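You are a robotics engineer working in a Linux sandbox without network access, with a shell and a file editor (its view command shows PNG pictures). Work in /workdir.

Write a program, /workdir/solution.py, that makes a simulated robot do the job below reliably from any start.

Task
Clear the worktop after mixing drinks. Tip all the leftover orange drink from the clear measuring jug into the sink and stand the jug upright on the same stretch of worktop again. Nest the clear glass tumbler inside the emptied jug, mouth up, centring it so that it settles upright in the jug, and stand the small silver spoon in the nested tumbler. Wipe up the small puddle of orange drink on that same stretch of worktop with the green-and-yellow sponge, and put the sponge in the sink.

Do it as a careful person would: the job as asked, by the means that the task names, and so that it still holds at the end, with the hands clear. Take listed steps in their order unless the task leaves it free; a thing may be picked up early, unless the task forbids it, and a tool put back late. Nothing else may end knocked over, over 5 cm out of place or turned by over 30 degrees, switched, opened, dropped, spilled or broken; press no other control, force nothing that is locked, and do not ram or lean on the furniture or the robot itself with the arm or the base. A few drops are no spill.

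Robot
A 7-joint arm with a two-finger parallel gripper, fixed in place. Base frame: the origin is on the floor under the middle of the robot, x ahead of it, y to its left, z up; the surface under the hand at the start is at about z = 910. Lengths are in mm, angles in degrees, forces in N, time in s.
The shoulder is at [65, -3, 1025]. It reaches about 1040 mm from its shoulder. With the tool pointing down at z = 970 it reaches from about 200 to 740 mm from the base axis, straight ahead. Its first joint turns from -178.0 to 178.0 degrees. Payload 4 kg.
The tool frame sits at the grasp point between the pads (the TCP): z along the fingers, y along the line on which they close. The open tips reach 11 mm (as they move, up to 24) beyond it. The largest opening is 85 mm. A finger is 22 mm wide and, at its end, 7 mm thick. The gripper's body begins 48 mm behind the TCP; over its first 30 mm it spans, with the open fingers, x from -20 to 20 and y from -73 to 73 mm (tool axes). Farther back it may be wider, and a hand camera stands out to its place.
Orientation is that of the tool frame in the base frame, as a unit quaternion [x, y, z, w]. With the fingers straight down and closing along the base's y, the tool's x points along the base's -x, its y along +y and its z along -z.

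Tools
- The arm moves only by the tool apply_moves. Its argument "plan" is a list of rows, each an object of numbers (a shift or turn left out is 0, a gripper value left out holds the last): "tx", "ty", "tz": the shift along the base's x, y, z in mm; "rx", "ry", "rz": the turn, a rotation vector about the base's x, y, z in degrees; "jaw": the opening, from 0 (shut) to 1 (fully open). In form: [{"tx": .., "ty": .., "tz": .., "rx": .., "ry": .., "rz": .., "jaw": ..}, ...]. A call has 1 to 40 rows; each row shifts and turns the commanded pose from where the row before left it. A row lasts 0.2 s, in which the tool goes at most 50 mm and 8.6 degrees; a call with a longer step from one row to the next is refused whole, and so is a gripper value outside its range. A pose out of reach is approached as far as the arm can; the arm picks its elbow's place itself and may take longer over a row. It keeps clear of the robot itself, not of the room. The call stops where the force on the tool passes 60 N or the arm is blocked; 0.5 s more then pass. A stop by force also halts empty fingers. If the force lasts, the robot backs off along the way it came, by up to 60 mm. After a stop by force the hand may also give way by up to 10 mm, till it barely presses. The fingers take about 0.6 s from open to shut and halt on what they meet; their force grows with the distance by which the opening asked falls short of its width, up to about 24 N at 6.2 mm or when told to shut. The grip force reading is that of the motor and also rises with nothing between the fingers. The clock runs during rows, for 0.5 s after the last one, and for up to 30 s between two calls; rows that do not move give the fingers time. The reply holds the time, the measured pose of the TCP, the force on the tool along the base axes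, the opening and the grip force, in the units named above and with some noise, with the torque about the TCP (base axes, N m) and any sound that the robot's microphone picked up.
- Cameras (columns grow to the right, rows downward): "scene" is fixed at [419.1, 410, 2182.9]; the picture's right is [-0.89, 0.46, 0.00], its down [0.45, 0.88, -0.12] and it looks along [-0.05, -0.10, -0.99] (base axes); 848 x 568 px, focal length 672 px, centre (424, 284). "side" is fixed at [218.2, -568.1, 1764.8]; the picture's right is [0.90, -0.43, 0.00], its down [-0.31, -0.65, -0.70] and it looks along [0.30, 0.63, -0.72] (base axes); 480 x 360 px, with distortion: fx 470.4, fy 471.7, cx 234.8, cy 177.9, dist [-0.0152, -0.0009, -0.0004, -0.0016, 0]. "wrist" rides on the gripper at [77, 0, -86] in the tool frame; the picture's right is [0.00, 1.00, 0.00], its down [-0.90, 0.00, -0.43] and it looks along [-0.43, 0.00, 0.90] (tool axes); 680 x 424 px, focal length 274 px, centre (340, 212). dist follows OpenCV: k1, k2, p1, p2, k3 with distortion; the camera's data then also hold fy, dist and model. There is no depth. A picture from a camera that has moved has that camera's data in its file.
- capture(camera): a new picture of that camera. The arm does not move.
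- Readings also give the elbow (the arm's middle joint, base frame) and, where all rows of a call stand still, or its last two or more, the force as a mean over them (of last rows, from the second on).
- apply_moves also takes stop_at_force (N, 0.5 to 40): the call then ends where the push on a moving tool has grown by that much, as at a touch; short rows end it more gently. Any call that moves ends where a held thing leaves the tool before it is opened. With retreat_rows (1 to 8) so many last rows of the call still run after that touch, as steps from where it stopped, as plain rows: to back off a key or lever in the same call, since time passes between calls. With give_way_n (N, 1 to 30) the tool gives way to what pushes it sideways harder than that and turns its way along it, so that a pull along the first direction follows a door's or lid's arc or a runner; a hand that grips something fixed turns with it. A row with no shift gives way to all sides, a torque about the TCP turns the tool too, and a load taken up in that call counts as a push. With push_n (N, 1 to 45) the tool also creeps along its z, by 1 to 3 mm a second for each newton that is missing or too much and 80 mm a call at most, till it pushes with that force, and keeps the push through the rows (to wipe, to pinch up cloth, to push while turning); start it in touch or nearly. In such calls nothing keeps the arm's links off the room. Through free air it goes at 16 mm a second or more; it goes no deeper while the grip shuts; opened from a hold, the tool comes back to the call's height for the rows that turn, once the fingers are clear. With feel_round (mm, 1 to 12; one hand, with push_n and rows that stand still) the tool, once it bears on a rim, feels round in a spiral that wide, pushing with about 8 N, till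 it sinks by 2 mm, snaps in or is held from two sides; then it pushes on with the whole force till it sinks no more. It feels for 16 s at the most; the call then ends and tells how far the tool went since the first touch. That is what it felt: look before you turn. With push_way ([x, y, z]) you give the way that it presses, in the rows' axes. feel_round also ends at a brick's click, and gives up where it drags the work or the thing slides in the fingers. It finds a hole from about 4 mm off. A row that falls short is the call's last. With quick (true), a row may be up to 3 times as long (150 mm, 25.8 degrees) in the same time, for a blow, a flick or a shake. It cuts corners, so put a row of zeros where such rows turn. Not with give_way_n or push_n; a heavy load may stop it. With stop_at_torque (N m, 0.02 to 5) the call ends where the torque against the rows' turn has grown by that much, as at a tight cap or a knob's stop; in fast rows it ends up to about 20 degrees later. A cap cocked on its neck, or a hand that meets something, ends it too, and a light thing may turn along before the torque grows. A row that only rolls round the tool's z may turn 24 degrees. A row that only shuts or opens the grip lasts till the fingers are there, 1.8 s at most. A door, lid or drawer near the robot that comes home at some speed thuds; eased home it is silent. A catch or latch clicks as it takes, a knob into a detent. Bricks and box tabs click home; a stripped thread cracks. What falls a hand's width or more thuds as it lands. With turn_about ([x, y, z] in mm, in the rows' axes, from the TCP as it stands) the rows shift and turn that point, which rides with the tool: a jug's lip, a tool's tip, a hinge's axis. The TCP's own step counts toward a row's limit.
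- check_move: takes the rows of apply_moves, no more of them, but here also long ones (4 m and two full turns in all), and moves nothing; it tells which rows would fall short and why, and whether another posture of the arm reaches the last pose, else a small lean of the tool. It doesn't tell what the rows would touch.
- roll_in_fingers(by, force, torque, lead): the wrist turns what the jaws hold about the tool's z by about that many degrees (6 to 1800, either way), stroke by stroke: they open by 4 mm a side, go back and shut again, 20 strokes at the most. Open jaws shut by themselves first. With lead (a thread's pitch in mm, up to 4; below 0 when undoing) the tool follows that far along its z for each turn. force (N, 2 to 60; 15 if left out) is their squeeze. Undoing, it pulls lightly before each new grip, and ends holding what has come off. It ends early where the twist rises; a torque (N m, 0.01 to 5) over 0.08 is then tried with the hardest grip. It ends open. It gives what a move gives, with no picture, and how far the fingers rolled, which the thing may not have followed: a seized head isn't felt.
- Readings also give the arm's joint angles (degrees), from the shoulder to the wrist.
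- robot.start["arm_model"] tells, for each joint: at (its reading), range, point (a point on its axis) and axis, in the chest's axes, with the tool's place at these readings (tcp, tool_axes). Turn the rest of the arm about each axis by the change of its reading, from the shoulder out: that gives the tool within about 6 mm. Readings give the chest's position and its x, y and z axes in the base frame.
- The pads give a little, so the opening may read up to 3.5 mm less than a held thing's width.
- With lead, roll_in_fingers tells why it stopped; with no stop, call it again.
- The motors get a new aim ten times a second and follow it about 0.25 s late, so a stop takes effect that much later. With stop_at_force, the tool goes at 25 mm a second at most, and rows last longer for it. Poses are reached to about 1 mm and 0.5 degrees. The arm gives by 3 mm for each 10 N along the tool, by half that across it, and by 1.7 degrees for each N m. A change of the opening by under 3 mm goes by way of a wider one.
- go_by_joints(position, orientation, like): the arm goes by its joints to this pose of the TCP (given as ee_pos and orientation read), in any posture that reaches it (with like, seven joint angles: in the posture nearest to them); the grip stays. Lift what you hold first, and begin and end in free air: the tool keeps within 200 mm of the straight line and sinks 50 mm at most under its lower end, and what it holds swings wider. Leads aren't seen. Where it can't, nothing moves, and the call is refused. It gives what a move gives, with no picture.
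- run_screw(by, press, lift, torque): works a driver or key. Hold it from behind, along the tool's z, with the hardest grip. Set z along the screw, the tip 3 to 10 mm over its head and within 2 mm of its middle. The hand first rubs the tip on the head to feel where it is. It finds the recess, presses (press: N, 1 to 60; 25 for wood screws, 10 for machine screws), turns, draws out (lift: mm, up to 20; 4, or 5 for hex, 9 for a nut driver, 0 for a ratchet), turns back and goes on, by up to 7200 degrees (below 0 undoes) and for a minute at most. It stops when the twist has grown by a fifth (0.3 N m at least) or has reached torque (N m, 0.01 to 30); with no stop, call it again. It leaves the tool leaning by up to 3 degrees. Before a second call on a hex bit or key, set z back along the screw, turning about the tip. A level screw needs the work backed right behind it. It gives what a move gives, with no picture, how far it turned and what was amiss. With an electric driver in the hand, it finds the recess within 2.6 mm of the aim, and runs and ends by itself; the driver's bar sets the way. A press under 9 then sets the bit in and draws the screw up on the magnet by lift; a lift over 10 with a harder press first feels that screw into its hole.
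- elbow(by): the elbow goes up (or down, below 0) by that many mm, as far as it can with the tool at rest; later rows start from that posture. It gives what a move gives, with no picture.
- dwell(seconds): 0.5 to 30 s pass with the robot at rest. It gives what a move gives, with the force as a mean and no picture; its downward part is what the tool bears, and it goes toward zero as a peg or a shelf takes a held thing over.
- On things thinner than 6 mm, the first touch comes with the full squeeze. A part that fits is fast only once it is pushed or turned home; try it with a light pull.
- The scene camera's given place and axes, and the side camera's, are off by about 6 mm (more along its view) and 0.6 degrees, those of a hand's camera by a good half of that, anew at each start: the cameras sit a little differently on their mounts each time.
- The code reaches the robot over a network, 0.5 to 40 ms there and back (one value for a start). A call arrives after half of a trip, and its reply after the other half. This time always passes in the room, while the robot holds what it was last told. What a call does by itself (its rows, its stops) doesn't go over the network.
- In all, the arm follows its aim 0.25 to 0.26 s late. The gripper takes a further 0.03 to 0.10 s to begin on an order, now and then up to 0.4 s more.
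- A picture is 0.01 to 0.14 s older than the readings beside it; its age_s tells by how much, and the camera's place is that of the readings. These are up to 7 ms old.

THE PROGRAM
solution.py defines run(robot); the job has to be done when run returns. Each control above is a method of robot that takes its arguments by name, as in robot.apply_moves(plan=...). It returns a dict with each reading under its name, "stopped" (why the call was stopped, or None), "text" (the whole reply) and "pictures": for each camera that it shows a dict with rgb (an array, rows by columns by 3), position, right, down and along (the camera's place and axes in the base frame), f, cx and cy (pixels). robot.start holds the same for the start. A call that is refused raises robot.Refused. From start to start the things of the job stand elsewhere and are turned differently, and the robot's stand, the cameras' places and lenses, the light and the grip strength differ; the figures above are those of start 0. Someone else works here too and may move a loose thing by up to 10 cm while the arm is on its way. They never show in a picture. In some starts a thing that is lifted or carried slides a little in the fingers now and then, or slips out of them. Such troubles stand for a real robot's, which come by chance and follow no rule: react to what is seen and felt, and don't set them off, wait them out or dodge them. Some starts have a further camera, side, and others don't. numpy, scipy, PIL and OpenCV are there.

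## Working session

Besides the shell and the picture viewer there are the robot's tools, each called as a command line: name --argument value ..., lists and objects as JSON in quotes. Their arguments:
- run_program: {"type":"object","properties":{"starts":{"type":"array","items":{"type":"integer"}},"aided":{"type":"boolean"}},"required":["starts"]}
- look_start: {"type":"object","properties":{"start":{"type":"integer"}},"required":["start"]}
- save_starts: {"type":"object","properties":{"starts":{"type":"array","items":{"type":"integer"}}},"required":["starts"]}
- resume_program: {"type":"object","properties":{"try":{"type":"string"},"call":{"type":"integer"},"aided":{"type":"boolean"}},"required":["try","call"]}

Start 0 reads:
clock: 0.0
ee_pos: [227.4, 299.7, 1267.7]
orientation: [0.0, 1.0, 0.0, 0.0]
contact_force: [-0.4, -0.2, 0.2]
torque: [0.01, -0.02, 0.02]
grip_width: 85.0
grasp_force: 0.0
joint angles: [61.7, 8.1, 1.5, 56.3, -0.2, 115.6, 119.7]
elbow: [93.1, 51.2, 1444.0]
chest position: [0.1, -0.0, 1024.7]
chest axes: [[1.0, 0.0002, 0.0], [-0.0002, 1.0, 0.0], [0.0, 0.0, 1.0]]
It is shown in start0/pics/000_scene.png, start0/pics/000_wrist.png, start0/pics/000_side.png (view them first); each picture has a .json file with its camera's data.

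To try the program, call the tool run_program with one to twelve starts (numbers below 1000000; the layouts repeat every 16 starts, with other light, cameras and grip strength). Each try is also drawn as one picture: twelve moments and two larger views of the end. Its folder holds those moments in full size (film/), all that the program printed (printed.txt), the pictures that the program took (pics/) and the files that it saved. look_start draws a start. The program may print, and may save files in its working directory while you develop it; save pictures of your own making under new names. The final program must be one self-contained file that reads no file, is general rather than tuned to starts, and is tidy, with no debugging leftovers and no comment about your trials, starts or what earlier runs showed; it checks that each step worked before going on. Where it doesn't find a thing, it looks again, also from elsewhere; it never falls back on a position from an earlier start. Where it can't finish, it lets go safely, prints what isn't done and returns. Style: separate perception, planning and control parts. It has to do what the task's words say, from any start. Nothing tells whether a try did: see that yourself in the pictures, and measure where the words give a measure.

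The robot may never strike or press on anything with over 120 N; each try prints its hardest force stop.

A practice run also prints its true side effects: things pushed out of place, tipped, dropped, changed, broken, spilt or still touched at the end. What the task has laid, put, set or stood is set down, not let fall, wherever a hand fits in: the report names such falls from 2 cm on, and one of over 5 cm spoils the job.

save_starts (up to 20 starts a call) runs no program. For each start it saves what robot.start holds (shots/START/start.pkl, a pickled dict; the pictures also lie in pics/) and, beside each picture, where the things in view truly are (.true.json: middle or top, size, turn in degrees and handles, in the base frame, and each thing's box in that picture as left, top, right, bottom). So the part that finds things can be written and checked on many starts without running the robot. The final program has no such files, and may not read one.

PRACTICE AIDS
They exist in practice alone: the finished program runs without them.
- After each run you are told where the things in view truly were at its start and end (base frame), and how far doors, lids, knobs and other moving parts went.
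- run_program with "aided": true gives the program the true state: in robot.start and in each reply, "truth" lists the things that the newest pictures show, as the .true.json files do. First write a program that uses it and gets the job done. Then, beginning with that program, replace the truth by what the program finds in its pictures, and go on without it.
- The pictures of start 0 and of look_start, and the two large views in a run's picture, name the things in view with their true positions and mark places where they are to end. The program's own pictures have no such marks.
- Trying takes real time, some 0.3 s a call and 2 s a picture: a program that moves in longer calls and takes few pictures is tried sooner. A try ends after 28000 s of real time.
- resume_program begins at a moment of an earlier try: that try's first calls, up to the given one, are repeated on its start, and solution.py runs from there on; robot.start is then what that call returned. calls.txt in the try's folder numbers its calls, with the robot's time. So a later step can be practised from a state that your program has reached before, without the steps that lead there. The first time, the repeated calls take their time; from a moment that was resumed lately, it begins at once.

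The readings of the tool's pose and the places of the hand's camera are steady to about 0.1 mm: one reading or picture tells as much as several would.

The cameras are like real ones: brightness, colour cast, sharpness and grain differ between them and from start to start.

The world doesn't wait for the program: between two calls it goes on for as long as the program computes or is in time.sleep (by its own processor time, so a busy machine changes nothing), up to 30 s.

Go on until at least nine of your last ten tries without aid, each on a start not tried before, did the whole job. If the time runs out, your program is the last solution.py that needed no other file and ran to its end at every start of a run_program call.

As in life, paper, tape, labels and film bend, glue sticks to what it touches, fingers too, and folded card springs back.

```bash
cd /workdir; ls -laR . | head -50; nproc; free -g; python3 -c "import numpy, scipy, cv2, PIL; print(numpy.__version__, scipy.__version__, cv2.__version__, PIL.__version__)"; cat start0/pics/*.json
```

```text
.:
total 16
drwxr-xr-x  4 agent agent 4096 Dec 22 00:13 .
drwxr-xr-x 22 root  root  4096 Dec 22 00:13 ..
drwxr-xr-x  2 agent agent 4096 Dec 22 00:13 pics
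drwxr-xr-x  3 agent agent 4096 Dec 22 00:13 start0

./pics:
total 8
drwxr-xr-x 2 agent agent 4096 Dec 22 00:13 .
drwxr-xr-x 4 agent agent 4096 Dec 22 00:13 ..

./start0:
total 12
drwxr-xr-x 3 agent agent 4096 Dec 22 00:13 .
drwxr-xr-x 4 agent agent 4096 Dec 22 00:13 ..
drwxr-xr-x 2 agent agent 4096 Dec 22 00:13 pics

./start0/pics:
total 1536
drwxr-xr-x 2 agent agent   4096 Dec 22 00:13 .
drwxr-xr-x 3 agent agent   4096 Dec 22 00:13 ..
-rw-r--r-- 1 agent agent    195 Jan  1  1970 000_scene.json
-rw-r--r-- 1 agent agent 795057 Jan  1  1970 000_scene.png
-rw-r--r-- 1 agent agent    277 Jan  1  1970 000_side.json
-rw-r--r-- 1 agent agent 279666 Jan  1  1970 000_side.png
-rw-r--r-- 1 agent agent    191 Jan  1  1970 000_wrist.json
-rw-r--r-- 1 agent agent 467150 Jan  1  1970 000_wrist.png
2
               total        used        free      shared  buff/cache   available
Mem:               3           0           3           0           0           3
Swap:              0           0           0
2.3.5 1.16.1 4.12.0 12.3.0
{"position": [419.1, 410.0, 2182.9], "right": [-0.8901, 0.4557, 0.0], "down": [0.4526, 0.884, -0.1166], "along": [-0.0531, -0.1038, -0.9932], "f": 672.0, "cx": 424.0, "cy": 284.0, "age_s": 0.031}{"position": [218.2, -568.1, 1764.8], "right": [0.9005, -0.4349, 0.0], "down": [-0.3126, -0.6473, -0.6952], "along": [0.3023, 0.626, -0.7188], "f": 470.4, "cx": 234.8, "cy": 177.9, "fy": 471.7, "dist": [-0.0152, -0.0009, -0.0004, -0.0016, 0], "model": "radial", "age_s": 0.031}{"position": [150.1, 299.3, 1354.1], "right": [-0.0004, 1.0, 0.0006], "down": [0.903, 0.0001, 0.4297], "along": [0.4297, 0.0007, -0.903], "f": 274.0, "cx": 340.0, "cy": 212.0, "age_s": 0.044}
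```

View /workdir/start0/pics/000_scene.png

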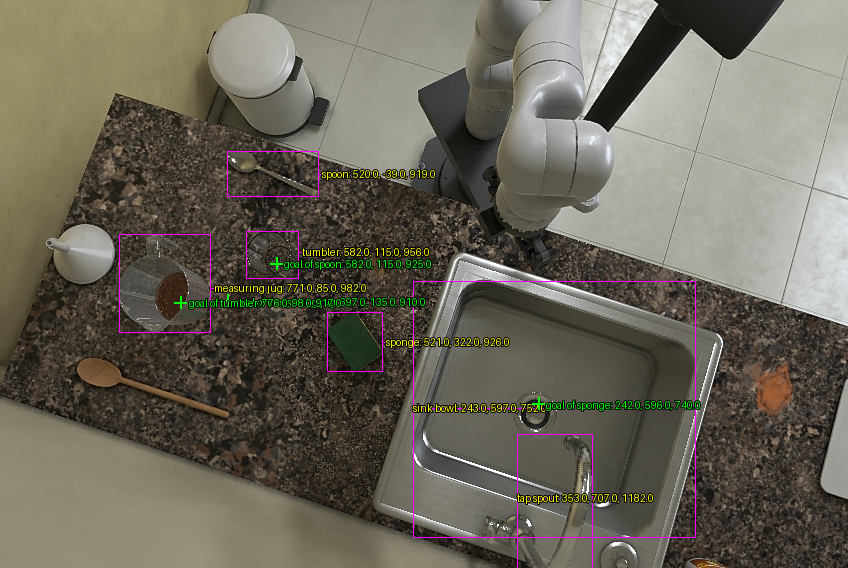

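View /workdir/start0/pics/000_wrist.png

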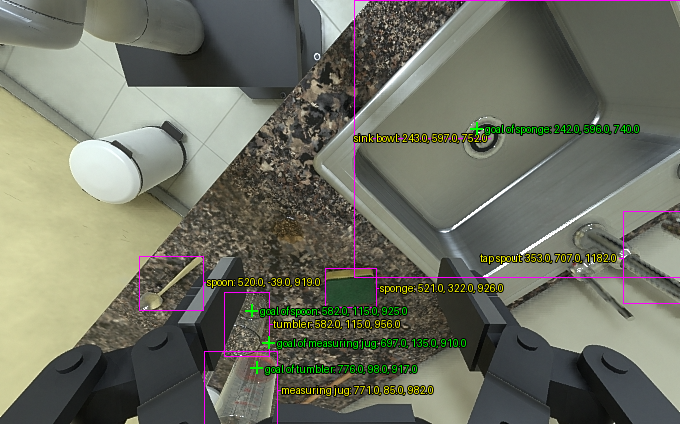

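View /workdir/start0/pics/000_side.png

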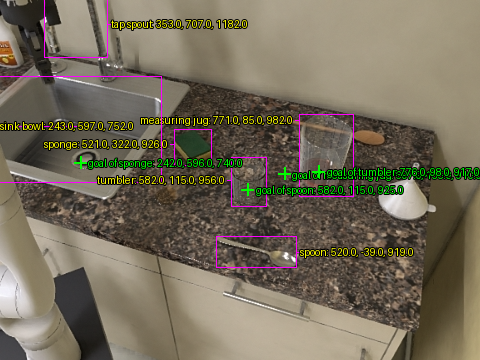

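save_starts --starts '[0,1,2,3,4,5,6,7,8,9,10,11,12,13,14,15]'

```text
shots/0: start.pkl, pics/000_scene.true.json, pics/000_wrist.true.json, pics/000_side.true.json
shots/1: start.pkl, pics/000_scene.true.json, pics/000_wrist.true.json, pics/000_side.true.json
shots/2: start.pkl, pics/000_scene.true.json, pics/000_wrist.true.json, pics/000_side.true.json
shots/3: start.pkl, pics/000_scene.true.json, pics/000_wrist.true.json, pics/000_side.true.json
shots/4: start.pkl, pics/000_scene.true.json, pics/000_wrist.true.json, pics/000_side.true.json
shots/5: start.pkl, pics/000_scene.true.json, pics/000_wrist.true.json, pics/000_side.true.json
shots/6: start.pkl, pics/000_scene.true.json, pics/000_wrist.true.json, pics/000_side.true.json
shots/7: start.pkl, pics/000_scene.true.json, pics/000_wrist.true.json, pics/000_side.true.json
shots/8: start.pkl, pics/000_scene.true.json, pics/000_wrist.true.json, pics/000_side.true.json
shots/9: start.pkl, pics/000_scene.true.json, pics/000_wrist.true.json, pics/000_side.true.json
shots/10: start.pkl, pics/000_scene.true.json, pics/000_wrist.true.json, pics/000_side.true.json
shots/11: start.pkl, pics/000_scene.true.json, pics/000_wrist.true.json, pics/000_side.true.json
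shots/12: start.pkl, pics/000_scene.true.json, pics/000_wrist.true.json, pics/000_side.true.json
shots/13: start.pkl, pics/000_scene.true.json, pics/000_wrist.true.json, pics/000_side.true.json
shots/14: start.pkl, pics/000_scene.true.json, pics/000_wrist.true.json, pics/000_side.true.json
shots/15: start.pkl, pics/000_scene.true.json, pics/000_wrist.true.json, pics/000_side.true.json
```

```bash
cd /workdir; ls -R shots/0; cat shots/0/pics/000_scene.true.json; echo; python3 -c "
import pickle
s=pickle.load(open('shots/0/start.pkl','rb'))
for k,v in s.items():
    if k=='pictures':
        for c,p in v.items():
            print(c,{a:(b.shape if hasattr(b,'shape') else b) for a,b in p.items()})
    else: print(k,v)
"
```

```text
shots/0:
pics
start.pkl

shots/0/pics:
000_scene.json
000_scene.png
000_scene.true.json
000_side.json
000_side.png
000_side.true.json
000_wrist.json
000_wrist.png
000_wrist.true.json
{"time_s": 0.0, "things": [{"name": "sponge", "centre": [521.0, 322.0, 926.0], "corners": [[557.0, 281.0, 927.0], [545.0, 370.0, 913.0], [485.0, 362.0, 927.0], [497.0, 273.0, 939.0]], "top_z": 942.0, "box": [327, 312, 382, 371]}, {"name": "sink bowl inside", "top": [242.0, 596.0, 740.0], "size": [436.0, 346.0], "yaw": -45.0}, {"name": "measuring jug", "centre": [771.0, 85.0, 982.0], "size": [173.0, 120.0, 145.0], "yaw": -110.0, "tilt": 0, "foot_top_z": [910.0, 1055.0], "handles": [[742.0, 9.0, 990.0]], "box": [119, 234, 210, 332]}, {"name": "sink bowl", "centre": [243.0, 597.0, 752.0], "size": [468.0, 381.0, 316.0], "yaw": -45.0, "tilt": 0, "foot_top_z": [594.0, 910.0], "box": [413, 281, 695, 537]}, {"name": "right sink unit worktop", "top": [697.0, 135.0, 910.0], "size": [697.0, 596.0], "yaw": -45.0}, {"name": "tumbler", "centre": [582.0, 115.0, 956.0], "size": [80.0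, 78.0, 92.0], "yaw": 133.0, "tilt": 0, "foot_top_z": [910.0, 1002.0], "box": [246, 231, 298, 278]}, {"name": "spoon", "centre": [520.0, -39.0, 919.0], "size": [189.0, 39.0, 18.0], "yaw": -50.0, "tilt": 0, "foot_top_z": [910.0, 928.0], "handles": [[504.0, -19.0, 918.0]], "box": [227, 151, 318, 196]}, {"name": "tap spout", "centre": [353.0, 707.0, 1182.0], "handles": [[274.0, 628.0, 1146.0]], "moves": "turns", "axis": [0.0, 0.0, 1.0], "pivot": [409.0, 762.0, 1002.0], "now": 0.0, "shut_open": [0.0, 60.0], "box": [517, 434, 592, 568]}]}
stopped None
text clock: 0.0
ee_pos: [227.4, 299.7, 1267.7]
orientation: [0.0, 1.0, 0.0, 0.0]
contact_force: [-0.4, -0.2, 0.2]
torque: [0.01, -0.02, 0.02]
grip_width: 85.0
grasp_force: 0.0
joint angles: [61.7, 8.1, 1.5, 56.3, -0.2, 115.6, 119.7]
elbow: [93.1, 51.2, 1444.0]
chest position: [0.1, -0.0, 1024.7]
chest axes: [[1.0, 0.0002, 0.0], [-0.0002, 1.0, 0.0], [0.0, 0.0, 1.0]]
clock 0.0
ee_pos [227.4, 299.7, 1267.7]
orientation [0.0, 1.0, 0.0, 0.0]
contact_force [-0.4, -0.2, 0.2]
torque [0.01, -0.02, 0.02]
grip_width 85.0
grasp_force 0.0
joint angles [61.7, 8.1, 1.5, 56.3, -0.2, 115.6, 119.7]
elbow [93.1, 51.2, 1444.0]
chest position [0.1, -0.0, 1024.7]
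chest axes [[1.0, 0.0002, 0.0], [-0.0002, 1.0, 0.0], [0.0, 0.0, 1.0]]
scene {'position': (3,), 'right': (3,), 'down': (3,), 'along': (3,), 'f': 672.0, 'cx': 424.0, 'cy': 284.0, 'age_s': 0.031, 'rgb': (568, 848, 3)}
wrist {'position': (3,), 'right': (3,), 'down': (3,), 'along': (3,), 'f': 274.0, 'cx': 340.0, 'cy': 212.0, 'age_s': 0.044, 'rgb': (424, 680, 3)}
side {'position': (3,), 'right': (3,), 'down': (3,), 'along': (3,), 'f': 470.4, 'cx': 234.8, 'cy': 177.9, 'fy': 471.7, 'dist': (5,), 'model': 'radial', 'age_s': 0.031, 'rgb': (360, 480, 3)}
arm_model {'at': [61.72, 8.11, 1.5, 56.3, -0.24, 115.58, 119.67], 'range': [[-175.0, 175.0], [-126.0, 126.0], [-175.0, 175.0], [2.0, 145.0], [-175.0, 175.0], [-117.0, 117.0], [-175.0, 175.0]], 'point': [[60.0, 0.0, -128.4], [64.7, -2.5, 0.0], [84.4, 20.6, 208.3], [92.9, 49.9, 416.5], [180.4, 216.4, 506.5], [227.5, 299.5, 552.3], [227.4, 299.6, 384.8]], 'axis': [[0.0, 0.0, 1.0], [-0.8806, 0.4738, 0.0], [-0.0668, -0.1242, -0.99], [-0.8681, 0.4964, -0.0037], [-0.4463, -0.7837, -0.4319], [-0.869, 0.4948, 0.0001], [0.0, -0.0002, 1.0]], 'slides': [False, False, False, False, False, False, False], 'tcp': [227.4, 299.6, 242.8], 'tool_axes': [[-1.0, -0.0001, 0.0], [-0.0001, 1.0, 0.0002], [0.0, 0.0002, -1.0]]}
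```

```bash
cd /workdir; python3 -c "
import pickle, json, glob
for i in range(16):
    s=pickle.load(open(f'shots/{i}/start.pkl','rb'))
    print('=====',i,s['ee_pos'],s['orientation'],s['joint angles'],s['chest position'], list(s['pictures']))
    for c,p in s['pictures'].items():
        print('  ',c,p['position'],p['along'].round(2),p['f'],p['rgb'].shape,p.get('dist'))
    seen={}
    for f in glob.glob(f'shots/{i}/pics/*.true.json'):
        for t in json.load(open(f))['things']:
            seen.setdefault(t['name'],t)
    for n in sorted(seen):
        t=dict(seen[n]); t.pop('box',0); t.pop('name')
        print('     ',n,t)
"
```

```text
===== 0 [227.4, 299.7, 1267.7] [0.0, 1.0, 0.0, 0.0] [61.7, 8.1, 1.5, 56.3, -0.2, 115.6, 119.7] [0.1, -0.0, 1024.7] ['scene', 'wrist', 'side']
   scene [ 419.1  410.  2182.9] [-0.05 -0.1  -0.99] 672.0 (568, 848, 3) None
   wrist [ 150.1  299.3 1354.1] [ 0.43  0.   -0.9 ] 274.0 (424, 680, 3) None
   side [ 218.2 -568.1 1764.8] [ 0.3   0.63 -0.72] 470.4 (360, 480, 3) [-0.0152 -0.0009 -0.0004 -0.0016  0.    ]
      measuring jug {'centre': [771.0, 85.0, 982.0], 'size': [173.0, 120.0, 145.0], 'yaw': -110.0, 'tilt': 0, 'foot_top_z': [910.0, 1055.0], 'handles': [[742.0, 9.0, 990.0]]}
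      right sink unit worktop {'top': [697.0, 135.0, 910.0], 'size': [697.0, 596.0], 'yaw': -45.0}
      sink bowl {'centre': [243.0, 597.0, 752.0], 'size': [468.0, 381.0, 316.0], 'yaw': -45.0, 'tilt': 0, 'foot_top_z': [594.0, 910.0]}
      sink bowl inside {'top': [242.0, 596.0, 740.0], 'size': [436.0, 346.0], 'yaw': -45.0}
      sponge {'centre': [521.0, 322.0, 926.0], 'corners': [[557.0, 281.0, 927.0], [545.0, 370.0, 913.0], [485.0, 362.0, 927.0], [497.0, 273.0, 939.0]], 'top_z': 942.0}
      spoon {'centre': [520.0, -39.0, 919.0], 'size': [189.0, 39.0, 18.0], 'yaw': -50.0, 'tilt': 0, 'foot_top_z': [910.0, 928.0], 'handles': [[504.0, -19.0, 918.0]]}
      tap spout {'centre': [353.0, 707.0, 1182.0], 'handles': [[274.0, 628.0, 1146.0]], 'moves': 'turns', 'axis': [0.0, 0.0, 1.0], 'pivot': [409.0, 762.0, 1002.0], 'now': 0.0, 'shut_open': [0.0, 60.0]}
      tumbler {'centre': [582.0, 115.0, 956.0], 'size': [80.0, 78.0, 92.0], 'yaw': 133.0, 'tilt': 0, 'foot_top_z': [910.0, 1002.0]}
===== 1 [400.1, 226.4, 1246.0] [0.0, 1.0, 0.0, 0.0] [32.0, 16.8, -2.5, 49.2, 0.8, 114.0, 145.9] [-0.0, 0.0, 1024.7] ['scene', 'wrist', 'side']
   scene [ 573.   217.4 2177.4] [-0.05  0.08 -1.  ] 450.5 (568, 848, 3) None
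   wrist [ 323.2  227.4 1332.6] [ 0.43  0.   -0.9 ] 274.0 (424, 680, 3) None
   side [  71.4  988.2 1910.7] [ 0.28 -0.55 -0.79] 374.8 (360, 480, 3) [-0.0152 -0.0009 -0.0004 -0.0016  0.    ]
      measuring jug {'centre': [773.0, 265.0, 982.0], 'size': [173.0, 120.0, 145.0], 'yaw': -45.0, 'tilt': 0, 'foot_top_z': [910.0, 1055.0], 'handles': [[830.0, 208.0, 990.0]]}
      right sink unit worktop {'top': [697.0, 206.0, 910.0], 'size': [697.0, 596.0], 'yaw': -45.0}
      sink bowl {'centre': [243.0, 668.0, 752.0], 'size': [468.0, 381.0, 316.0], 'yaw': -45.0, 'tilt': 0, 'foot_top_z': [594.0, 910.0]}
      sink bowl inside {'top': [242.0, 667.0, 740.0], 'size': [436.0, 346.0], 'yaw': -45.0}
      sponge {'centre': [670.0, 450.0, 926.0], 'corners': [[711.0, 415.0, 913.0], [718.0, 475.0, 913.0], [629.0, 485.0, 939.0], [622.0, 425.0, 913.0]], 'top_z': 942.0}
      spoon {'centre': [688.0, 77.0, 919.0], 'size': [189.0, 39.0, 18.0], 'yaw': 61.0, 'tilt': 0, 'foot_top_z': [910.0, 928.0], 'handles': [[675.0, 54.0, 918.0]]}
      tumbler {'centre': [646.0, 214.0, 956.0], 'size': [80.0, 78.0, 92.0], 'yaw': 125.0, 'tilt': 0, 'foot_top_z': [910.0, 1002.0]}
===== 2 [275.9, 255.9, 1276.2] [0.0, 1.0, 0.0, 0.0] [50.6, 7.5, 1.3, 55.3, -0.2, 117.2, 130.6] [-0.1, 0.0, 1024.8] ['scene', 'wrist', 'side']
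   scene [ 460.3  519.4 2173.8] [-0.13 -0.17 -0.98] 594.8 (568, 848, 3) None
   wrist [ 198.4  255.3 1362.5] [ 0.43  0.   -0.9 ] 274.0 (424, 680, 3) None
   side [-433.3 1212.2 1868.8] [ 0.57 -0.57 -0.6 ] 484.1 (360, 480, 3) [-0.0152 -0.0009 -0.0004 -0.0016  0.    ]
      measuring jug {'centre': [682.0, 110.0, 982.0], 'size': [173.0, 120.0, 145.0], 'yaw': 17.0, 'tilt': 0, 'foot_top_z': [910.0, 1055.0], 'handles': [[759.0, 133.0, 990.0]]}
      right sink unit worktop {'top': [661.0, 170.0, 910.0], 'size': [697.0, 596.0], 'yaw': -45.0}
      sink bowl {'centre': [208.0, 633.0, 752.0], 'size': [468.0, 381.0, 316.0], 'yaw': -45.0, 'tilt': 0, 'foot_top_z': [594.0, 910.0]}
      sink bowl inside {'top': [207.0, 631.0, 740.0], 'size': [436.0, 346.0], 'yaw': -45.0}
      sponge {'centre': [616.0, 421.0, 926.0], 'corners': [[654.0, 383.0, 927.0], [637.0, 470.0, 939.0], [578.0, 459.0, 913.0], [595.0, 371.0, 913.0]], 'top_z': 942.0}
      spoon {'centre': [569.0, -64.0, 919.0], 'size': [189.0, 39.0, 18.0], 'yaw': -177.0, 'tilt': 0, 'foot_top_z': [910.0, 928.0], 'handles': [[595.0, -62.0, 918.0]]}
      tumbler {'centre': [549.0, 222.0, 956.0], 'size': [80.0, 78.0, 92.0], 'yaw': 170.0, 'tilt': 0, 'foot_top_z': [910.0, 1002.0]}
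===== 3 [288.1, -241.7, 1266.8] [0.0, 1.0, 0.0, 0.0] [-29.8, 6.3, 21.1, 59.0, -2.5, 115.2, -130.3] [0.0, 0.0, 1024.9] ['scene', 'wrist', 'side']
   scene [ 599.6  141.  2158.9] [-0.2  -0.19 -0.96] 669.5 (568, 848, 3) None
   wrist [ 211.4 -241.1 1353.4] [ 0.43 -0.   -0.9 ] 274.0 (424, 680, 3) None
   side [-434.9 -801.5 2037.7] [ 0.57  0.41 -0.71] 447.9 (360, 480, 3) [-0.0152 -0.0009 -0.0004 -0.0016  0.    ]
      measuring jug {'centre': [556.0, -403.0, 982.0], 'size': [173.0, 120.0, 145.0], 'yaw': -1.0, 'tilt': 0, 'foot_top_z': [910.0, 1055.0], 'handles': [[636.0, -405.0, 990.0]]}
      right sink unit worktop {'top': [538.0, -397.0, 910.0], 'size': [697.0, 596.0], 'yaw': -90.0}
      sink bowl {'centre': [544.0, 250.0, 752.0], 'size': [468.0, 381.0, 316.0], 'yaw': -90.0, 'tilt': 0, 'foot_top_z': [594.0, 910.0]}
      sink bowl inside {'top': [543.0, 250.0, 740.0], 'size': [436.0, 346.0], 'yaw': -90.0}
      sponge {'centre': [653.0, -104.0, 926.0], 'corners': [[617.0, -144.0, 927.0], [704.0, -122.0, 939.0], [689.0, -64.0, 927.0], [602.0, -86.0, 913.0]], 'top_z': 942.0}
      spoon {'centre': [431.0, -682.0, 919.0], 'size': [189.0, 39.0, 18.0], 'yaw': -51.0, 'tilt': 0, 'foot_top_z': [910.0, 928.0], 'handles': [[414.0, -662.0, 918.0]]}
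      tumbler {'centre': [429.0, -264.0, 956.0], 'size': [80.0, 78.0, 92.0], 'yaw': -161.0, 'tilt': 0, 'foot_top_z': [910.0, 1002.0]}
===== 4 [289.6, -240.3, 1246.4] [0.0, 1.0, -0.001, 0.001] [-27.5, 4.9, 22.2, 64.6, -2.0, 110.8, -131.0] [0.0, 0.0, 1025.1] ['scene', 'wrist', 'side']
   scene [ 709.9   90.2 2135.9] [-0.25 -0.16 -0.96] 697.0 (568, 848, 3) None
   wrist [ 212.2 -239.6 1332.8] [ 0.43 -0.   -0.9 ] 274.0 (424, 680, 3) None
   side [ 114.2 -796.9 1939.1] [ 0.27  0.44 -0.85] 272.6 (360, 480, 3) [-0.0152 -0.0009 -0.0004 -0.0016  0.    ]
      measuring jug {'centre': [606.0, -542.0, 982.0], 'size': [173.0, 120.0, 145.0], 'yaw': 9.0, 'tilt': 0, 'foot_top_z': [910.0, 1055.0], 'handles': [[686.0, -530.0, 990.0]]}
      right sink unit worktop {'top': [538.0, -448.0, 910.0], 'size': [697.0, 596.0], 'yaw': -90.0}
      sink bowl {'centre': [545.0, 200.0, 752.0], 'size': [468.0, 381.0, 316.0], 'yaw': -90.0, 'tilt': 0, 'foot_top_z': [594.0, 910.0]}
      sink bowl inside {'top': [543.0, 200.0, 740.0], 'size': [436.0, 346.0], 'yaw': -90.0}
      sponge {'centre': [399.0, -347.0, 926.0], 'corners': [[413.0, -399.0, 913.0], [442.0, -315.0, 913.0], [385.0, -295.0, 927.0], [356.0, -380.0, 939.0]], 'top_z': 942.0}
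      spoon {'centre': [391.0, -611.0, 919.0], 'size': [189.0, 39.0, 18.0], 'yaw': 82.0, 'tilt': 0, 'foot_top_z': [910.0, 928.0], 'handles': [[387.0, -637.0, 918.0]]}
      tumbler {'centre': [620.0, -344.0, 956.0], 'size': [80.0, 78.0, 92.0], 'yaw': 129.0, 'tilt': 0, 'foot_top_z': [910.0, 1002.0]}
===== 5 [151.9, -343.5, 1274.0] [0.0, 1.0, -0.002, 0.001] [-56.9, 10.4, 26.1, 52.9, -5.2, 117.5, -99.7] [-0.0, -0.1, 1024.8] ['scene', 'wrist', 'side']
   scene [ 471.    -5.  2184.3] [ 0.01 -0.13 -0.99] 453.1 (568, 848, 3) None
   wrist [  74.8 -342.9 1360.3] [ 0.43 -0.   -0.9 ] 274.0 (424, 680, 3) None
   side [-241.8 -605.2 1812.2] [ 0.64  0.29 -0.71] 379.0 (360, 480, 3) [-0.0152 -0.0009 -0.0004 -0.0016  0.    ]
      measuring jug {'centre': [599.0, -503.0, 982.0], 'size': [173.0, 120.0, 145.0], 'yaw': -1.0, 'tilt': 0, 'foot_top_z': [910.0, 1055.0], 'handles': [[679.0, -505.0, 990.0]]}
      right sink unit worktop {'top': [588.0, -447.0, 910.0], 'size': [697.0, 596.0], 'yaw': -90.0}
      sink bowl {'centre': [594.0, 200.0, 752.0], 'size': [468.0, 381.0, 316.0], 'yaw': -90.0, 'tilt': 0, 'foot_top_z': [594.0, 910.0]}
      sink bowl inside {'top': [593.0, 200.0, 740.0], 'size': [436.0, 346.0], 'yaw': -90.0}
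      sponge {'centre': [565.0, -242.0, 926.0], 'corners': [[572.0, -295.0, 913.0], [612.0, -215.0, 927.0], [558.0, -189.0, 913.0], [518.0, -269.0, 913.0]], 'top_z': 942.0}
      spoon {'centre': [397.0, -599.0, 919.0], 'size': [189.0, 39.0, 18.0], 'yaw': 155.0, 'tilt': 0, 'foot_top_z': [910.0, 928.0], 'handles': [[421.0, -610.0, 918.0]]}
      tumbler {'centre': [634.0, -364.0, 956.0], 'size': [80.0, 78.0, 92.0], 'yaw': -170.0, 'tilt': 0, 'foot_top_z': [910.0, 1002.0]}
===== 6 [407.8, 212.2, 1246.2] [0.0, 1.0, 0.0, 0.0] [23.0, 17.3, -14.1, 49.1, 4.5, 114.0, 145.3] [0.1, -0.1, 1024.7] ['scene', 'wrist', 'side']
   scene [ 762.7   34.4 2123. ] [-0.14  0.23 -0.96] 419.7 (568, 848, 3) None
   wrist [ 330.4  212.6 1332.5] [ 0.43  0.   -0.9 ] 274.0 (424, 680, 3) None
   side [ 348.5 -490.7 1820. ] [ 0.23  0.63 -0.74] 352.7 (360, 480, 3) [-0.0152 -0.0009 -0.0004 -0.0016  0.    ]
      measuring jug {'centre': [758.0, 152.0, 982.0], 'size': [173.0, 120.0, 145.0], 'yaw': 90.0, 'tilt': 0, 'foot_top_z': [910.0, 1055.0], 'handles': [[758.0, 232.0, 990.0]]}
      right sink unit worktop {'top': [732.0, 170.0, 910.0], 'size': [697.0, 596.0], 'yaw': -45.0}
      sink bowl {'centre': [279.0, 633.0, 752.0], 'size': [468.0, 381.0, 316.0], 'yaw': -45.0, 'tilt': 0, 'foot_top_z': [594.0, 910.0]}
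      sink bowl inside {'top': [278.0, 632.0, 740.0], 'size': [436.0, 346.0], 'yaw': -45.0}
      sponge {'centre': [815.0, 455.0, 926.0], 'corners': [[816.0, 401.0, 939.0], [864.0, 476.0, 939.0], [814.0, 509.0, 913.0], [765.0, 433.0, 939.0]], 'top_z': 942.0}
      spoon {'centre': [486.0, 101.0, 919.0], 'size': [189.0, 39.0, 18.0], 'yaw': -153.0, 'tilt': 0, 'foot_top_z': [910.0, 928.0], 'handles': [[510.0, 112.0, 918.0]]}
      tumbler {'centre': [595.0, 471.0, 956.0], 'size': [80.0, 78.0, 92.0], 'yaw': 2.0, 'tilt': 0, 'foot_top_z': [910.0, 1002.0]}
===== 7 [187.0, -326.3, 1245.9] [0.0, 1.0, 0.0, 0.001] [-56.6, 7.6, 15.7, 61.5, -2.3, 111.2, -108.6] [-0.1, -0.1, 1024.8] ['scene', 'wrist', 'side']
   scene [ 553.5 -364.4 2178.2] [ 0.05  0.21 -0.98] 385.2 (568, 848, 3) None
   wrist [ 110.9 -325.8 1332.2] [ 0.43 -0.   -0.9 ] 274.0 (424, 680, 3) None
   side [ 729.6 1329.9 2252.6] [-0.08 -0.73 -0.67] 484.1 (360, 480, 3) [-0.0152 -0.0009 -0.0004 -0.0016  0.    ]
      measuring jug {'centre': [706.0, -402.0, 982.0], 'size': [173.0, 120.0, 145.0], 'yaw': 104.0, 'tilt': 0, 'foot_top_z': [910.0, 1055.0], 'handles': [[686.0, -324.0, 990.0]]}
      right sink unit worktop {'top': [638.0, -397.0, 910.0], 'size': [697.0, 596.0], 'yaw': -90.0}
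      sink bowl {'centre': [644.0, 250.0, 752.0], 'size': [468.0, 381.0, 316.0], 'yaw': -90.0, 'tilt': 0, 'foot_top_z': [594.0, 910.0]}
      sink bowl inside {'top': [643.0, 250.0, 740.0], 'size': [436.0, 346.0], 'yaw': -90.0}
      sponge {'centre': [895.0, -196.0, 926.0], 'corners': [[920.0, -244.0, 913.0], [948.0, -191.0, 939.0], [869.0, -149.0, 939.0], [841.0, -202.0, 939.0]], 'top_z': 942.0}
      spoon {'centre': [444.0, -352.0, 919.0], 'size': [189.0, 39.0, 18.0], 'yaw': 145.0, 'tilt': 0, 'foot_top_z': [910.0, 928.0], 'handles': [[466.0, -367.0, 918.0]]}
      tumbler {'centre': [645.0, -175.0, 956.0], 'size': [80.0, 78.0, 92.0], 'yaw': 166.0, 'tilt': 0, 'foot_top_z': [910.0, 1002.0]}
===== 8 [216.4, 307.5, 1245.9] [0.0, 1.0, 0.0, 0.0] [68.6, 6.9, 7.1, 62.1, -0.9, 111.1, 118.2] [0.1, -0.3, 1024.9] ['scene', 'wrist', 'side']
   scene [ 630.8  346.1 2187.2] [-0.08 -0.11 -0.99] 612.5 (568, 848, 3) None
   wrist [ 139.7  306.8 1332.7] [ 0.43 -0.   -0.9 ] 274.0 (424, 680, 3) None
   side [ 640.3 -418.1 1946.5] [-0.1   0.51 -0.86] 272.8 (360, 480, 3) [-0.0152 -0.0009 -0.0004 -0.0016  0.    ]
      measuring jug {'centre': [794.0, 156.0, 982.0], 'size': [173.0, 120.0, 145.0], 'yaw': -60.0, 'tilt': 0, 'foot_top_z': [910.0, 1055.0], 'handles': [[835.0, 87.0, 990.0]]}
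      right sink unit worktop {'top': [768.0, 135.0, 910.0], 'size': [697.0, 596.0], 'yaw': -45.0}
      sink bowl {'centre': [314.0, 597.0, 752.0], 'size': [468.0, 381.0, 316.0], 'yaw': -45.0, 'tilt': 0, 'foot_top_z': [594.0, 910.0]}
      sink bowl inside {'top': [313.0, 596.0, 740.0], 'size': [436.0, 346.0], 'yaw': -45.0}
      sponge {'centre': [630.0, 216.0, 926.0], 'corners': [[622.0, 162.0, 913.0], [682.0, 229.0, 939.0], [638.0, 269.0, 913.0], [578.0, 202.0, 913.0]], 'top_z': 942.0}
      spoon {'centre': [745.0, -204.0, 919.0], 'size': [189.0, 39.0, 18.0], 'yaw': -84.0, 'tilt': 0, 'foot_top_z': [910.0, 928.0], 'handles': [[742.0, -178.0, 918.0]]}
      tumbler {'centre': [779.0, 452.0, 956.0], 'size': [80.0, 78.0, 92.0], 'yaw': -157.0, 'tilt': 0, 'foot_top_z': [910.0, 1002.0]}
===== 9 [151.3, 344.4, 1246.2] [0.0, 1.0, 0.001, 0.0] [75.8, 8.7, 1.1, 59.9, -0.2, 111.4, 105.2] [-0.1, 0.1, 1024.7] ['scene', 'wrist', 'side']
   scene [ 804.8  188.9 2141. ] [-0.36 -0.01 -0.93] 631.8 (568, 848, 3) None
   wrist [  75.1  344.5 1332.7] [ 0.43  0.   -0.9 ] 274.0 (424, 680, 3) None
   side [ 531.9 -513.1 1864.5] [-0.08  0.59 -0.8 ] 281.4 (360, 480, 3) [-0.0152 -0.0009 -0.0004 -0.0016  0.    ]
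      measuring jug {'centre': [779.0, 152.0, 982.0], 'size': [173.0, 120.0, 145.0], 'yaw': -82.0, 'tilt': 0, 'foot_top_z': [910.0, 1055.0], 'handles': [[789.0, 72.0, 990.0]]}
      right sink unit worktop {'top': [697.0, 135.0, 910.0], 'size': [697.0, 596.0], 'yaw': -45.0}
      sink bowl {'centre': [243.0, 597.0, 752.0], 'size': [468.0, 381.0, 316.0], 'yaw': -45.0, 'tilt': 0, 'foot_top_z': [594.0, 910.0]}
      sink bowl inside {'top': [242.0, 596.0, 740.0], 'size': [436.0, 346.0], 'yaw': -45.0}
      sponge {'centre': [542.0, 350.0, 926.0], 'corners': [[578.0, 310.0, 913.0], [593.0, 368.0, 913.0], [507.0, 391.0, 927.0], [491.0, 333.0, 913.0]], 'top_z': 942.0}
      spoon {'centre': [597.0, 34.0, 919.0], 'size': [189.0, 39.0, 18.0], 'yaw': -115.0, 'tilt': 0, 'foot_top_z': [910.0, 928.0], 'handles': [[608.0, 58.0, 918.0]]}
      tap spout {'centre': [353.0, 707.0, 1182.0], 'handles': [[274.0, 628.0, 1146.0]], 'moves': 'turns', 'axis': [0.0, 0.0, 1.0], 'pivot': [409.0, 762.0, 1002.0], 'now': 0.0, 'shut_open': [0.0, 60.0]}
      tumbler {'centre': [718.0, 352.0, 956.0], 'size': [80.0, 78.0, 92.0], 'yaw': -52.0, 'tilt': 0, 'foot_top_z': [910.0, 1002.0]}
===== 10 [299.9, 227.1, 1246.0] [0.0, 1.0, 0.0, 0.0] [43.5, 5.0, 0.4, 64.3, 0.0, 110.8, 136.8] [-0.1, 0.0, 1024.8] ['scene', 'wrist', 'side']
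   scene [ 520.9  560.7 2155.6] [-0.1  -0.24 -0.97] 702.7 (568, 848, 3) None
   wrist [ 222.9  226.5 1332.5] [ 0.43  0.   -0.9 ] 274.0 (424, 680, 3) None
   side [-176.3 1232.2 1942.7] [ 0.43 -0.64 -0.64] 480.8 (360, 480, 3) [-0.0152 -0.0009 -0.0004 -0.0016  0.    ]
      measuring jug {'centre': [795.0, 145.0, 982.0], 'size': [173.0, 120.0, 145.0], 'yaw': -45.0, 'tilt': 0, 'foot_top_z': [910.0, 1055.0], 'handles': [[852.0, 89.0, 990.0]]}
      right sink unit worktop {'top': [732.0, 99.0, 910.0], 'size': [697.0, 596.0], 'yaw': -45.0}
      sink bowl {'centre': [279.0, 562.0, 752.0], 'size': [468.0, 381.0, 316.0], 'yaw': -45.0, 'tilt': 0, 'foot_top_z': [594.0, 910.0]}
      sink bowl inside {'top': [278.0, 561.0, 740.0], 'size': [436.0, 346.0], 'yaw': -45.0}
      sponge {'centre': [663.0, 288.0, 926.0], 'corners': [[716.0, 289.0, 939.0], [682.0, 338.0, 927.0], [609.0, 287.0, 913.0], [643.0, 238.0, 927.0]], 'top_z': 942.0}
      spoon {'centre': [825.0, -203.0, 919.0], 'size': [189.0, 39.0, 18.0], 'yaw': -82.0, 'tilt': 0, 'foot_top_z': [910.0, 928.0], 'handles': [[821.0, -177.0, 918.0]]}
      tumbler {'centre': [660.0, 74.0, 956.0], 'size': [80.0, 78.0, 92.0], 'yaw': 69.0, 'tilt': 0, 'foot_top_z': [910.0, 1002.0]}
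===== 11 [204.1, -316.1, 1246.0] [0.0, 1.0, 0.0, 0.0] [-50.5, 7.2, 19.0, 62.0, -2.5, 111.2, -111.6] [-0.0, -0.2, 1024.8] ['scene', 'wrist', 'side']
   scene [ 273.5  134.6 2122.4] [ 0.1  -0.21 -0.97] 554.8 (568, 848, 3) None
   wrist [ 127.5 -315.4 1332.6] [ 0.43 -0.   -0.9 ] 274.0 (424, 680, 3) None
   side [ 428.3  866.9 2106.2] [ 0.05 -0.65 -0.76] 484.1 (360, 480, 3) [-0.0152 -0.0009 -0.0004 -0.0016  0.    ]
      measuring jug {'centre': [594.0, -472.0, 982.0], 'size': [173.0, 120.0, 145.0], 'yaw': 92.0, 'tilt': 0, 'foot_top_z': [910.0, 1055.0], 'handles': [[592.0, -391.0, 990.0]]}
      right sink unit worktop {'top': [538.0, -448.0, 910.0], 'size': [697.0, 596.0], 'yaw': -90.0}
      sink bowl {'centre': [545.0, 200.0, 752.0], 'size': [468.0, 381.0, 316.0], 'yaw': -90.0, 'tilt': 0, 'foot_top_z': [594.0, 910.0]}
      sink bowl inside {'top': [543.0, 200.0, 740.0], 'size': [436.0, 346.0], 'yaw': -90.0}
      sponge {'centre': [696.0, -236.0, 926.0], 'corners': [[738.0, -270.0, 927.0], [743.0, -210.0, 913.0], [654.0, -203.0, 913.0], [649.0, -262.0, 913.0]], 'top_z': 942.0}
      spoon {'centre': [365.0, -533.0, 919.0], 'size': [189.0, 39.0, 18.0], 'yaw': -172.0, 'tilt': 0, 'foot_top_z': [910.0, 928.0], 'handles': [[391.0, -530.0, 918.0]]}
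      tumbler {'centre': [521.0, -234.0, 956.0], 'size': [80.0, 78.0, 92.0], 'yaw': -126.0, 'tilt': 0, 'foot_top_z': [910.0, 1002.0]}
===== 12 [362.5, -282.9, 1246.2] [0.0, 1.0, 0.0, 0.0] [-45.5, 17.8, -4.0, 47.8, 1.4, 114.4, -137.8] [0.0, -0.1, 1024.5] ['scene', 'wrist', 'side']
   scene [ 770.2   73.5 2148.2] [-0.24 -0.1  -0.97] 709.8 (568, 848, 3) None
   wrist [ 286.  -283.3 1332.5] [ 0.43 -0.   -0.9 ] 274.0 (424, 680, 3) None
   side [ 231.8  726.3 1727.2] [ 0.25 -0.71 -0.66] 418.5 (360, 480, 3) [-0.0152 -0.0009 -0.0004 -0.0016  0.    ]
      measuring jug {'centre': [666.0, -358.0, 982.0], 'size': [173.0, 120.0, 145.0], 'yaw': -177.0, 'tilt': 0, 'foot_top_z': [910.0, 1055.0], 'handles': [[586.0, -362.0, 990.0]]}
      right sink unit worktop {'top': [588.0, -398.0, 910.0], 'size': [697.0, 596.0], 'yaw': -90.0}
      sink bowl {'centre': [595.0, 250.0, 752.0], 'size': [468.0, 381.0, 316.0], 'yaw': -90.0, 'tilt': 0, 'foot_top_z': [594.0, 910.0]}
      sink bowl inside {'top': [593.0, 250.0, 740.0], 'size': [436.0, 346.0], 'yaw': -90.0}
      sponge {'centre': [596.0, -50.0, 927.0], 'corners': [[640.0, -82.0, 939.0], [642.0, -21.0, 915.0], [553.0, -18.0, 916.0], [551.0, -79.0, 939.0]], 'top_z': 944.0}
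      spoon {'centre': [501.0, -393.0, 919.0], 'size': [189.0, 39.0, 18.0], 'yaw': 67.0, 'tilt': 0, 'foot_top_z': [910.0, 928.0], 'handles': [[491.0, -418.0, 918.0]]}
      tumbler {'centre': [606.0, -153.0, 956.0], 'size': [80.0, 78.0, 92.0], 'yaw': -58.0, 'tilt': 0, 'foot_top_z': [910.0, 1002.0]}
===== 13 [309.5, 339.8, 1246.0] [0.0, 1.0, 0.0, 0.0] [55.6, 18.8, 4.0, 46.2, -1.4, 115.0, 127.6] [-0.0, -0.0, 1024.7] ['scene', 'wrist', 'side']
   scene [ 834.8  236.1 2134.7] [-0.39 -0.06 -0.92] 715.9 (568, 848, 3) None
   wrist [ 233.6  338.9 1332.6] [ 0.43  0.   -0.9 ] 274.0 (424, 680, 3) None
   side [ 358.6 -562.8 1799. ] [ 0.16  0.64 -0.75] 359.3 (360, 480, 3) [-0.0152 -0.0009 -0.0004 -0.0016  0.    ]
      measuring jug {'centre': [663.0, 242.0, 982.0], 'size': [173.0, 120.0, 145.0], 'yaw': -124.0, 'tilt': 0, 'foot_top_z': [910.0, 1055.0], 'handles': [[618.0, 175.0, 990.0]]}
      right sink unit worktop {'top': [697.0, 135.0, 910.0], 'size': [697.0, 596.0], 'yaw': -45.0}
      sink bowl {'centre': [243.0, 597.0, 752.0], 'size': [468.0, 381.0, 316.0], 'yaw': -45.0, 'tilt': 0, 'foot_top_z': [594.0, 910.0]}
      sink bowl inside {'top': [242.0, 596.0, 740.0], 'size': [436.0, 346.0], 'yaw': -45.0}
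      sponge {'centre': [580.0, 475.0, 926.0], 'corners': [[613.0, 432.0, 913.0], [632.0, 489.0, 927.0], [548.0, 517.0, 939.0], [528.0, 461.0, 913.0]], 'top_z': 942.0}
      spoon {'centre': [622.0, -136.0, 919.0], 'size': [189.0, 39.0, 18.0], 'yaw': -5.0, 'tilt': 0, 'foot_top_z': [910.0, 928.0], 'handles': [[595.0, -134.0, 918.0]]}
      tap spout {'centre': [353.0, 707.0, 1182.0], 'handles': [[274.0, 628.0, 1146.0]], 'moves': 'turns', 'axis': [0.0, 0.0, 1.0], 'pivot': [409.0, 762.0, 1002.0], 'now': 0.0, 'shut_open': [0.0, 60.0]}
      tumbler {'centre': [459.0, 349.0, 956.0], 'size': [80.0, 78.0, 92.0], 'yaw': 26.0, 'tilt': 0, 'foot_top_z': [910.0, 1002.0]}
===== 14 [413.9, 200.1, 1246.0] [0.001, 1.0, 0.001, 0.0] [17.7, 17.6, -20.1, 49.2, 6.5, 114.0, 145.6] [0.0, 0.2, 1024.6] ['scene', 'wrist', 'side']
   scene [ 855.   147.3 2126.3] [-0.36  0.08 -0.93] 543.0 (568, 848, 3) None
   wrist [ 336.5  200.4 1332.7] [ 0.43 -0.   -0.9 ] 274.0 (424, 680, 3) None
   side [-357.5  847.1 2137.9] [ 0.54 -0.32 -0.77] 484.1 (360, 480, 3) [-0.0152 -0.0009 -0.0004 -0.0016  0.    ]
      measuring jug {'centre': [777.0, 150.0, 982.0], 'size': [173.0, 120.0, 145.0], 'yaw': -15.0, 'tilt': 0, 'foot_top_z': [910.0, 1055.0], 'handles': [[855.0, 129.0, 990.0]]}
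      right sink unit worktop {'top': [732.0, 170.0, 910.0], 'size': [697.0, 596.0], 'yaw': -45.0}
      sink bowl {'centre': [279.0, 633.0, 752.0], 'size': [468.0, 381.0, 316.0], 'yaw': -45.0, 'tilt': 0, 'foot_top_z': [594.0, 910.0]}
      sink bowl inside {'top': [278.0, 631.0, 740.0], 'size': [436.0, 346.0], 'yaw': -45.0}
      sponge {'centre': [580.0, 407.0, 926.0], 'corners': [[627.0, 382.0, 939.0], [622.0, 441.0, 913.0], [532.0, 433.0, 913.0], [538.0, 373.0, 927.0]], 'top_z': 942.0}
      spoon {'centre': [637.0, -9.0, 919.0], 'size': [189.0, 39.0, 18.0], 'yaw': 15.0, 'tilt': 0, 'foot_top_z': [910.0, 928.0], 'handles': [[612.0, -16.0, 918.0]]}
      tumbler {'centre': [701.0, 504.0, 956.0], 'size': [80.0, 78.0, 92.0], 'yaw': -13.0, 'tilt': 0, 'foot_top_z': [910.0, 1002.0]}
===== 15 [359.1, 112.3, 1245.9] [0.001, 1.0, 0.0, 0.0] [5.5, 4.1, -16.8, 65.5, 1.3, 110.6, 158.2] [0.1, -0.1, 1024.9] ['scene', 'wrist', 'side']
   scene [ 735.8 -454.4 2144.1] [-0.29  0.22 -0.93] 680.3 (568, 848, 3) None
   wrist [ 281.6  111.7 1332.4] [ 0.43  0.   -0.9 ] 274.0 (424, 680, 3) None
   side [ 736.8  978.6 1965.8] [-0.14 -0.74 -0.65] 484.1 (360, 480, 3) [-0.0152 -0.0009 -0.0004 -0.0016  0.    ]
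      measuring jug {'centre': [522.0, -519.0, 982.0], 'size': [173.0, 120.0, 145.0], 'yaw': -79.0, 'tilt': 0, 'foot_top_z': [910.0, 1055.0], 'handles': [[538.0, -597.0, 990.0]]}
      right sink unit worktop {'top': [588.0, -448.0, 910.0], 'size': [697.0, 596.0], 'yaw': -90.0}
      sink bowl {'centre': [595.0, 200.0, 752.0], 'size': [468.0, 381.0, 316.0], 'yaw': -90.0, 'tilt': 0, 'foot_top_z': [594.0, 910.0]}
      sink bowl inside {'top': [593.0, 200.0, 740.0], 'size': [436.0, 346.0], 'yaw': -90.0}
      sponge {'centre': [558.0, -321.0, 926.0], 'corners': [[567.0, -374.0, 939.0], [611.0, -333.0, 913.0], [548.0, -268.0, 913.0], [505.0, -310.0, 927.0]], 'top_z': 942.0}
      spoon {'centre': [324.0, -440.0, 919.0], 'size': [189.0, 39.0, 18.0], 'yaw': 86.0, 'tilt': 0, 'foot_top_z': [910.0, 928.0], 'handles': [[322.0, -466.0, 918.0]]}
      tap spout {'centre': [750.0, 200.0, 1182.0], 'handles': [[638.0, 200.0, 1146.0]], 'moves': 'turns', 'axis': [0.0, 0.0, 1.0], 'pivot': [828.0, 200.0, 1002.0], 'now': 0.0, 'shut_open': [0.0, 60.0]}
      tumbler {'centre': [680.0, -404.0, 956.0], 'size': [80.0, 78.0, 92.0], 'yaw': -155.0, 'tilt': 0, 'foot_top_z': [910.0, 1002.0]}
```

```bash
cd /workdir; mkdir -p view; python3 -c "
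import pickle, numpy as np, cv2
for g in range(4):
    ims=[]
    for i in range(g*4,g*4+4):
        s=pickle.load(open(f'shots/{i}/start.pkl','rb'))
        im=s['pictures']['scene']['rgb'][:,:,::-1].copy()
        cv2.putText(im,str(i),(10,30),0,1,(0,0,255),2)
        ims.append(im)
    cv2.imwrite(f'view/scene{g}.png',np.vstack([np.hstack(ims[:2]),np.hstack(ims[2:])]))
"
```

```text
(no output)
```

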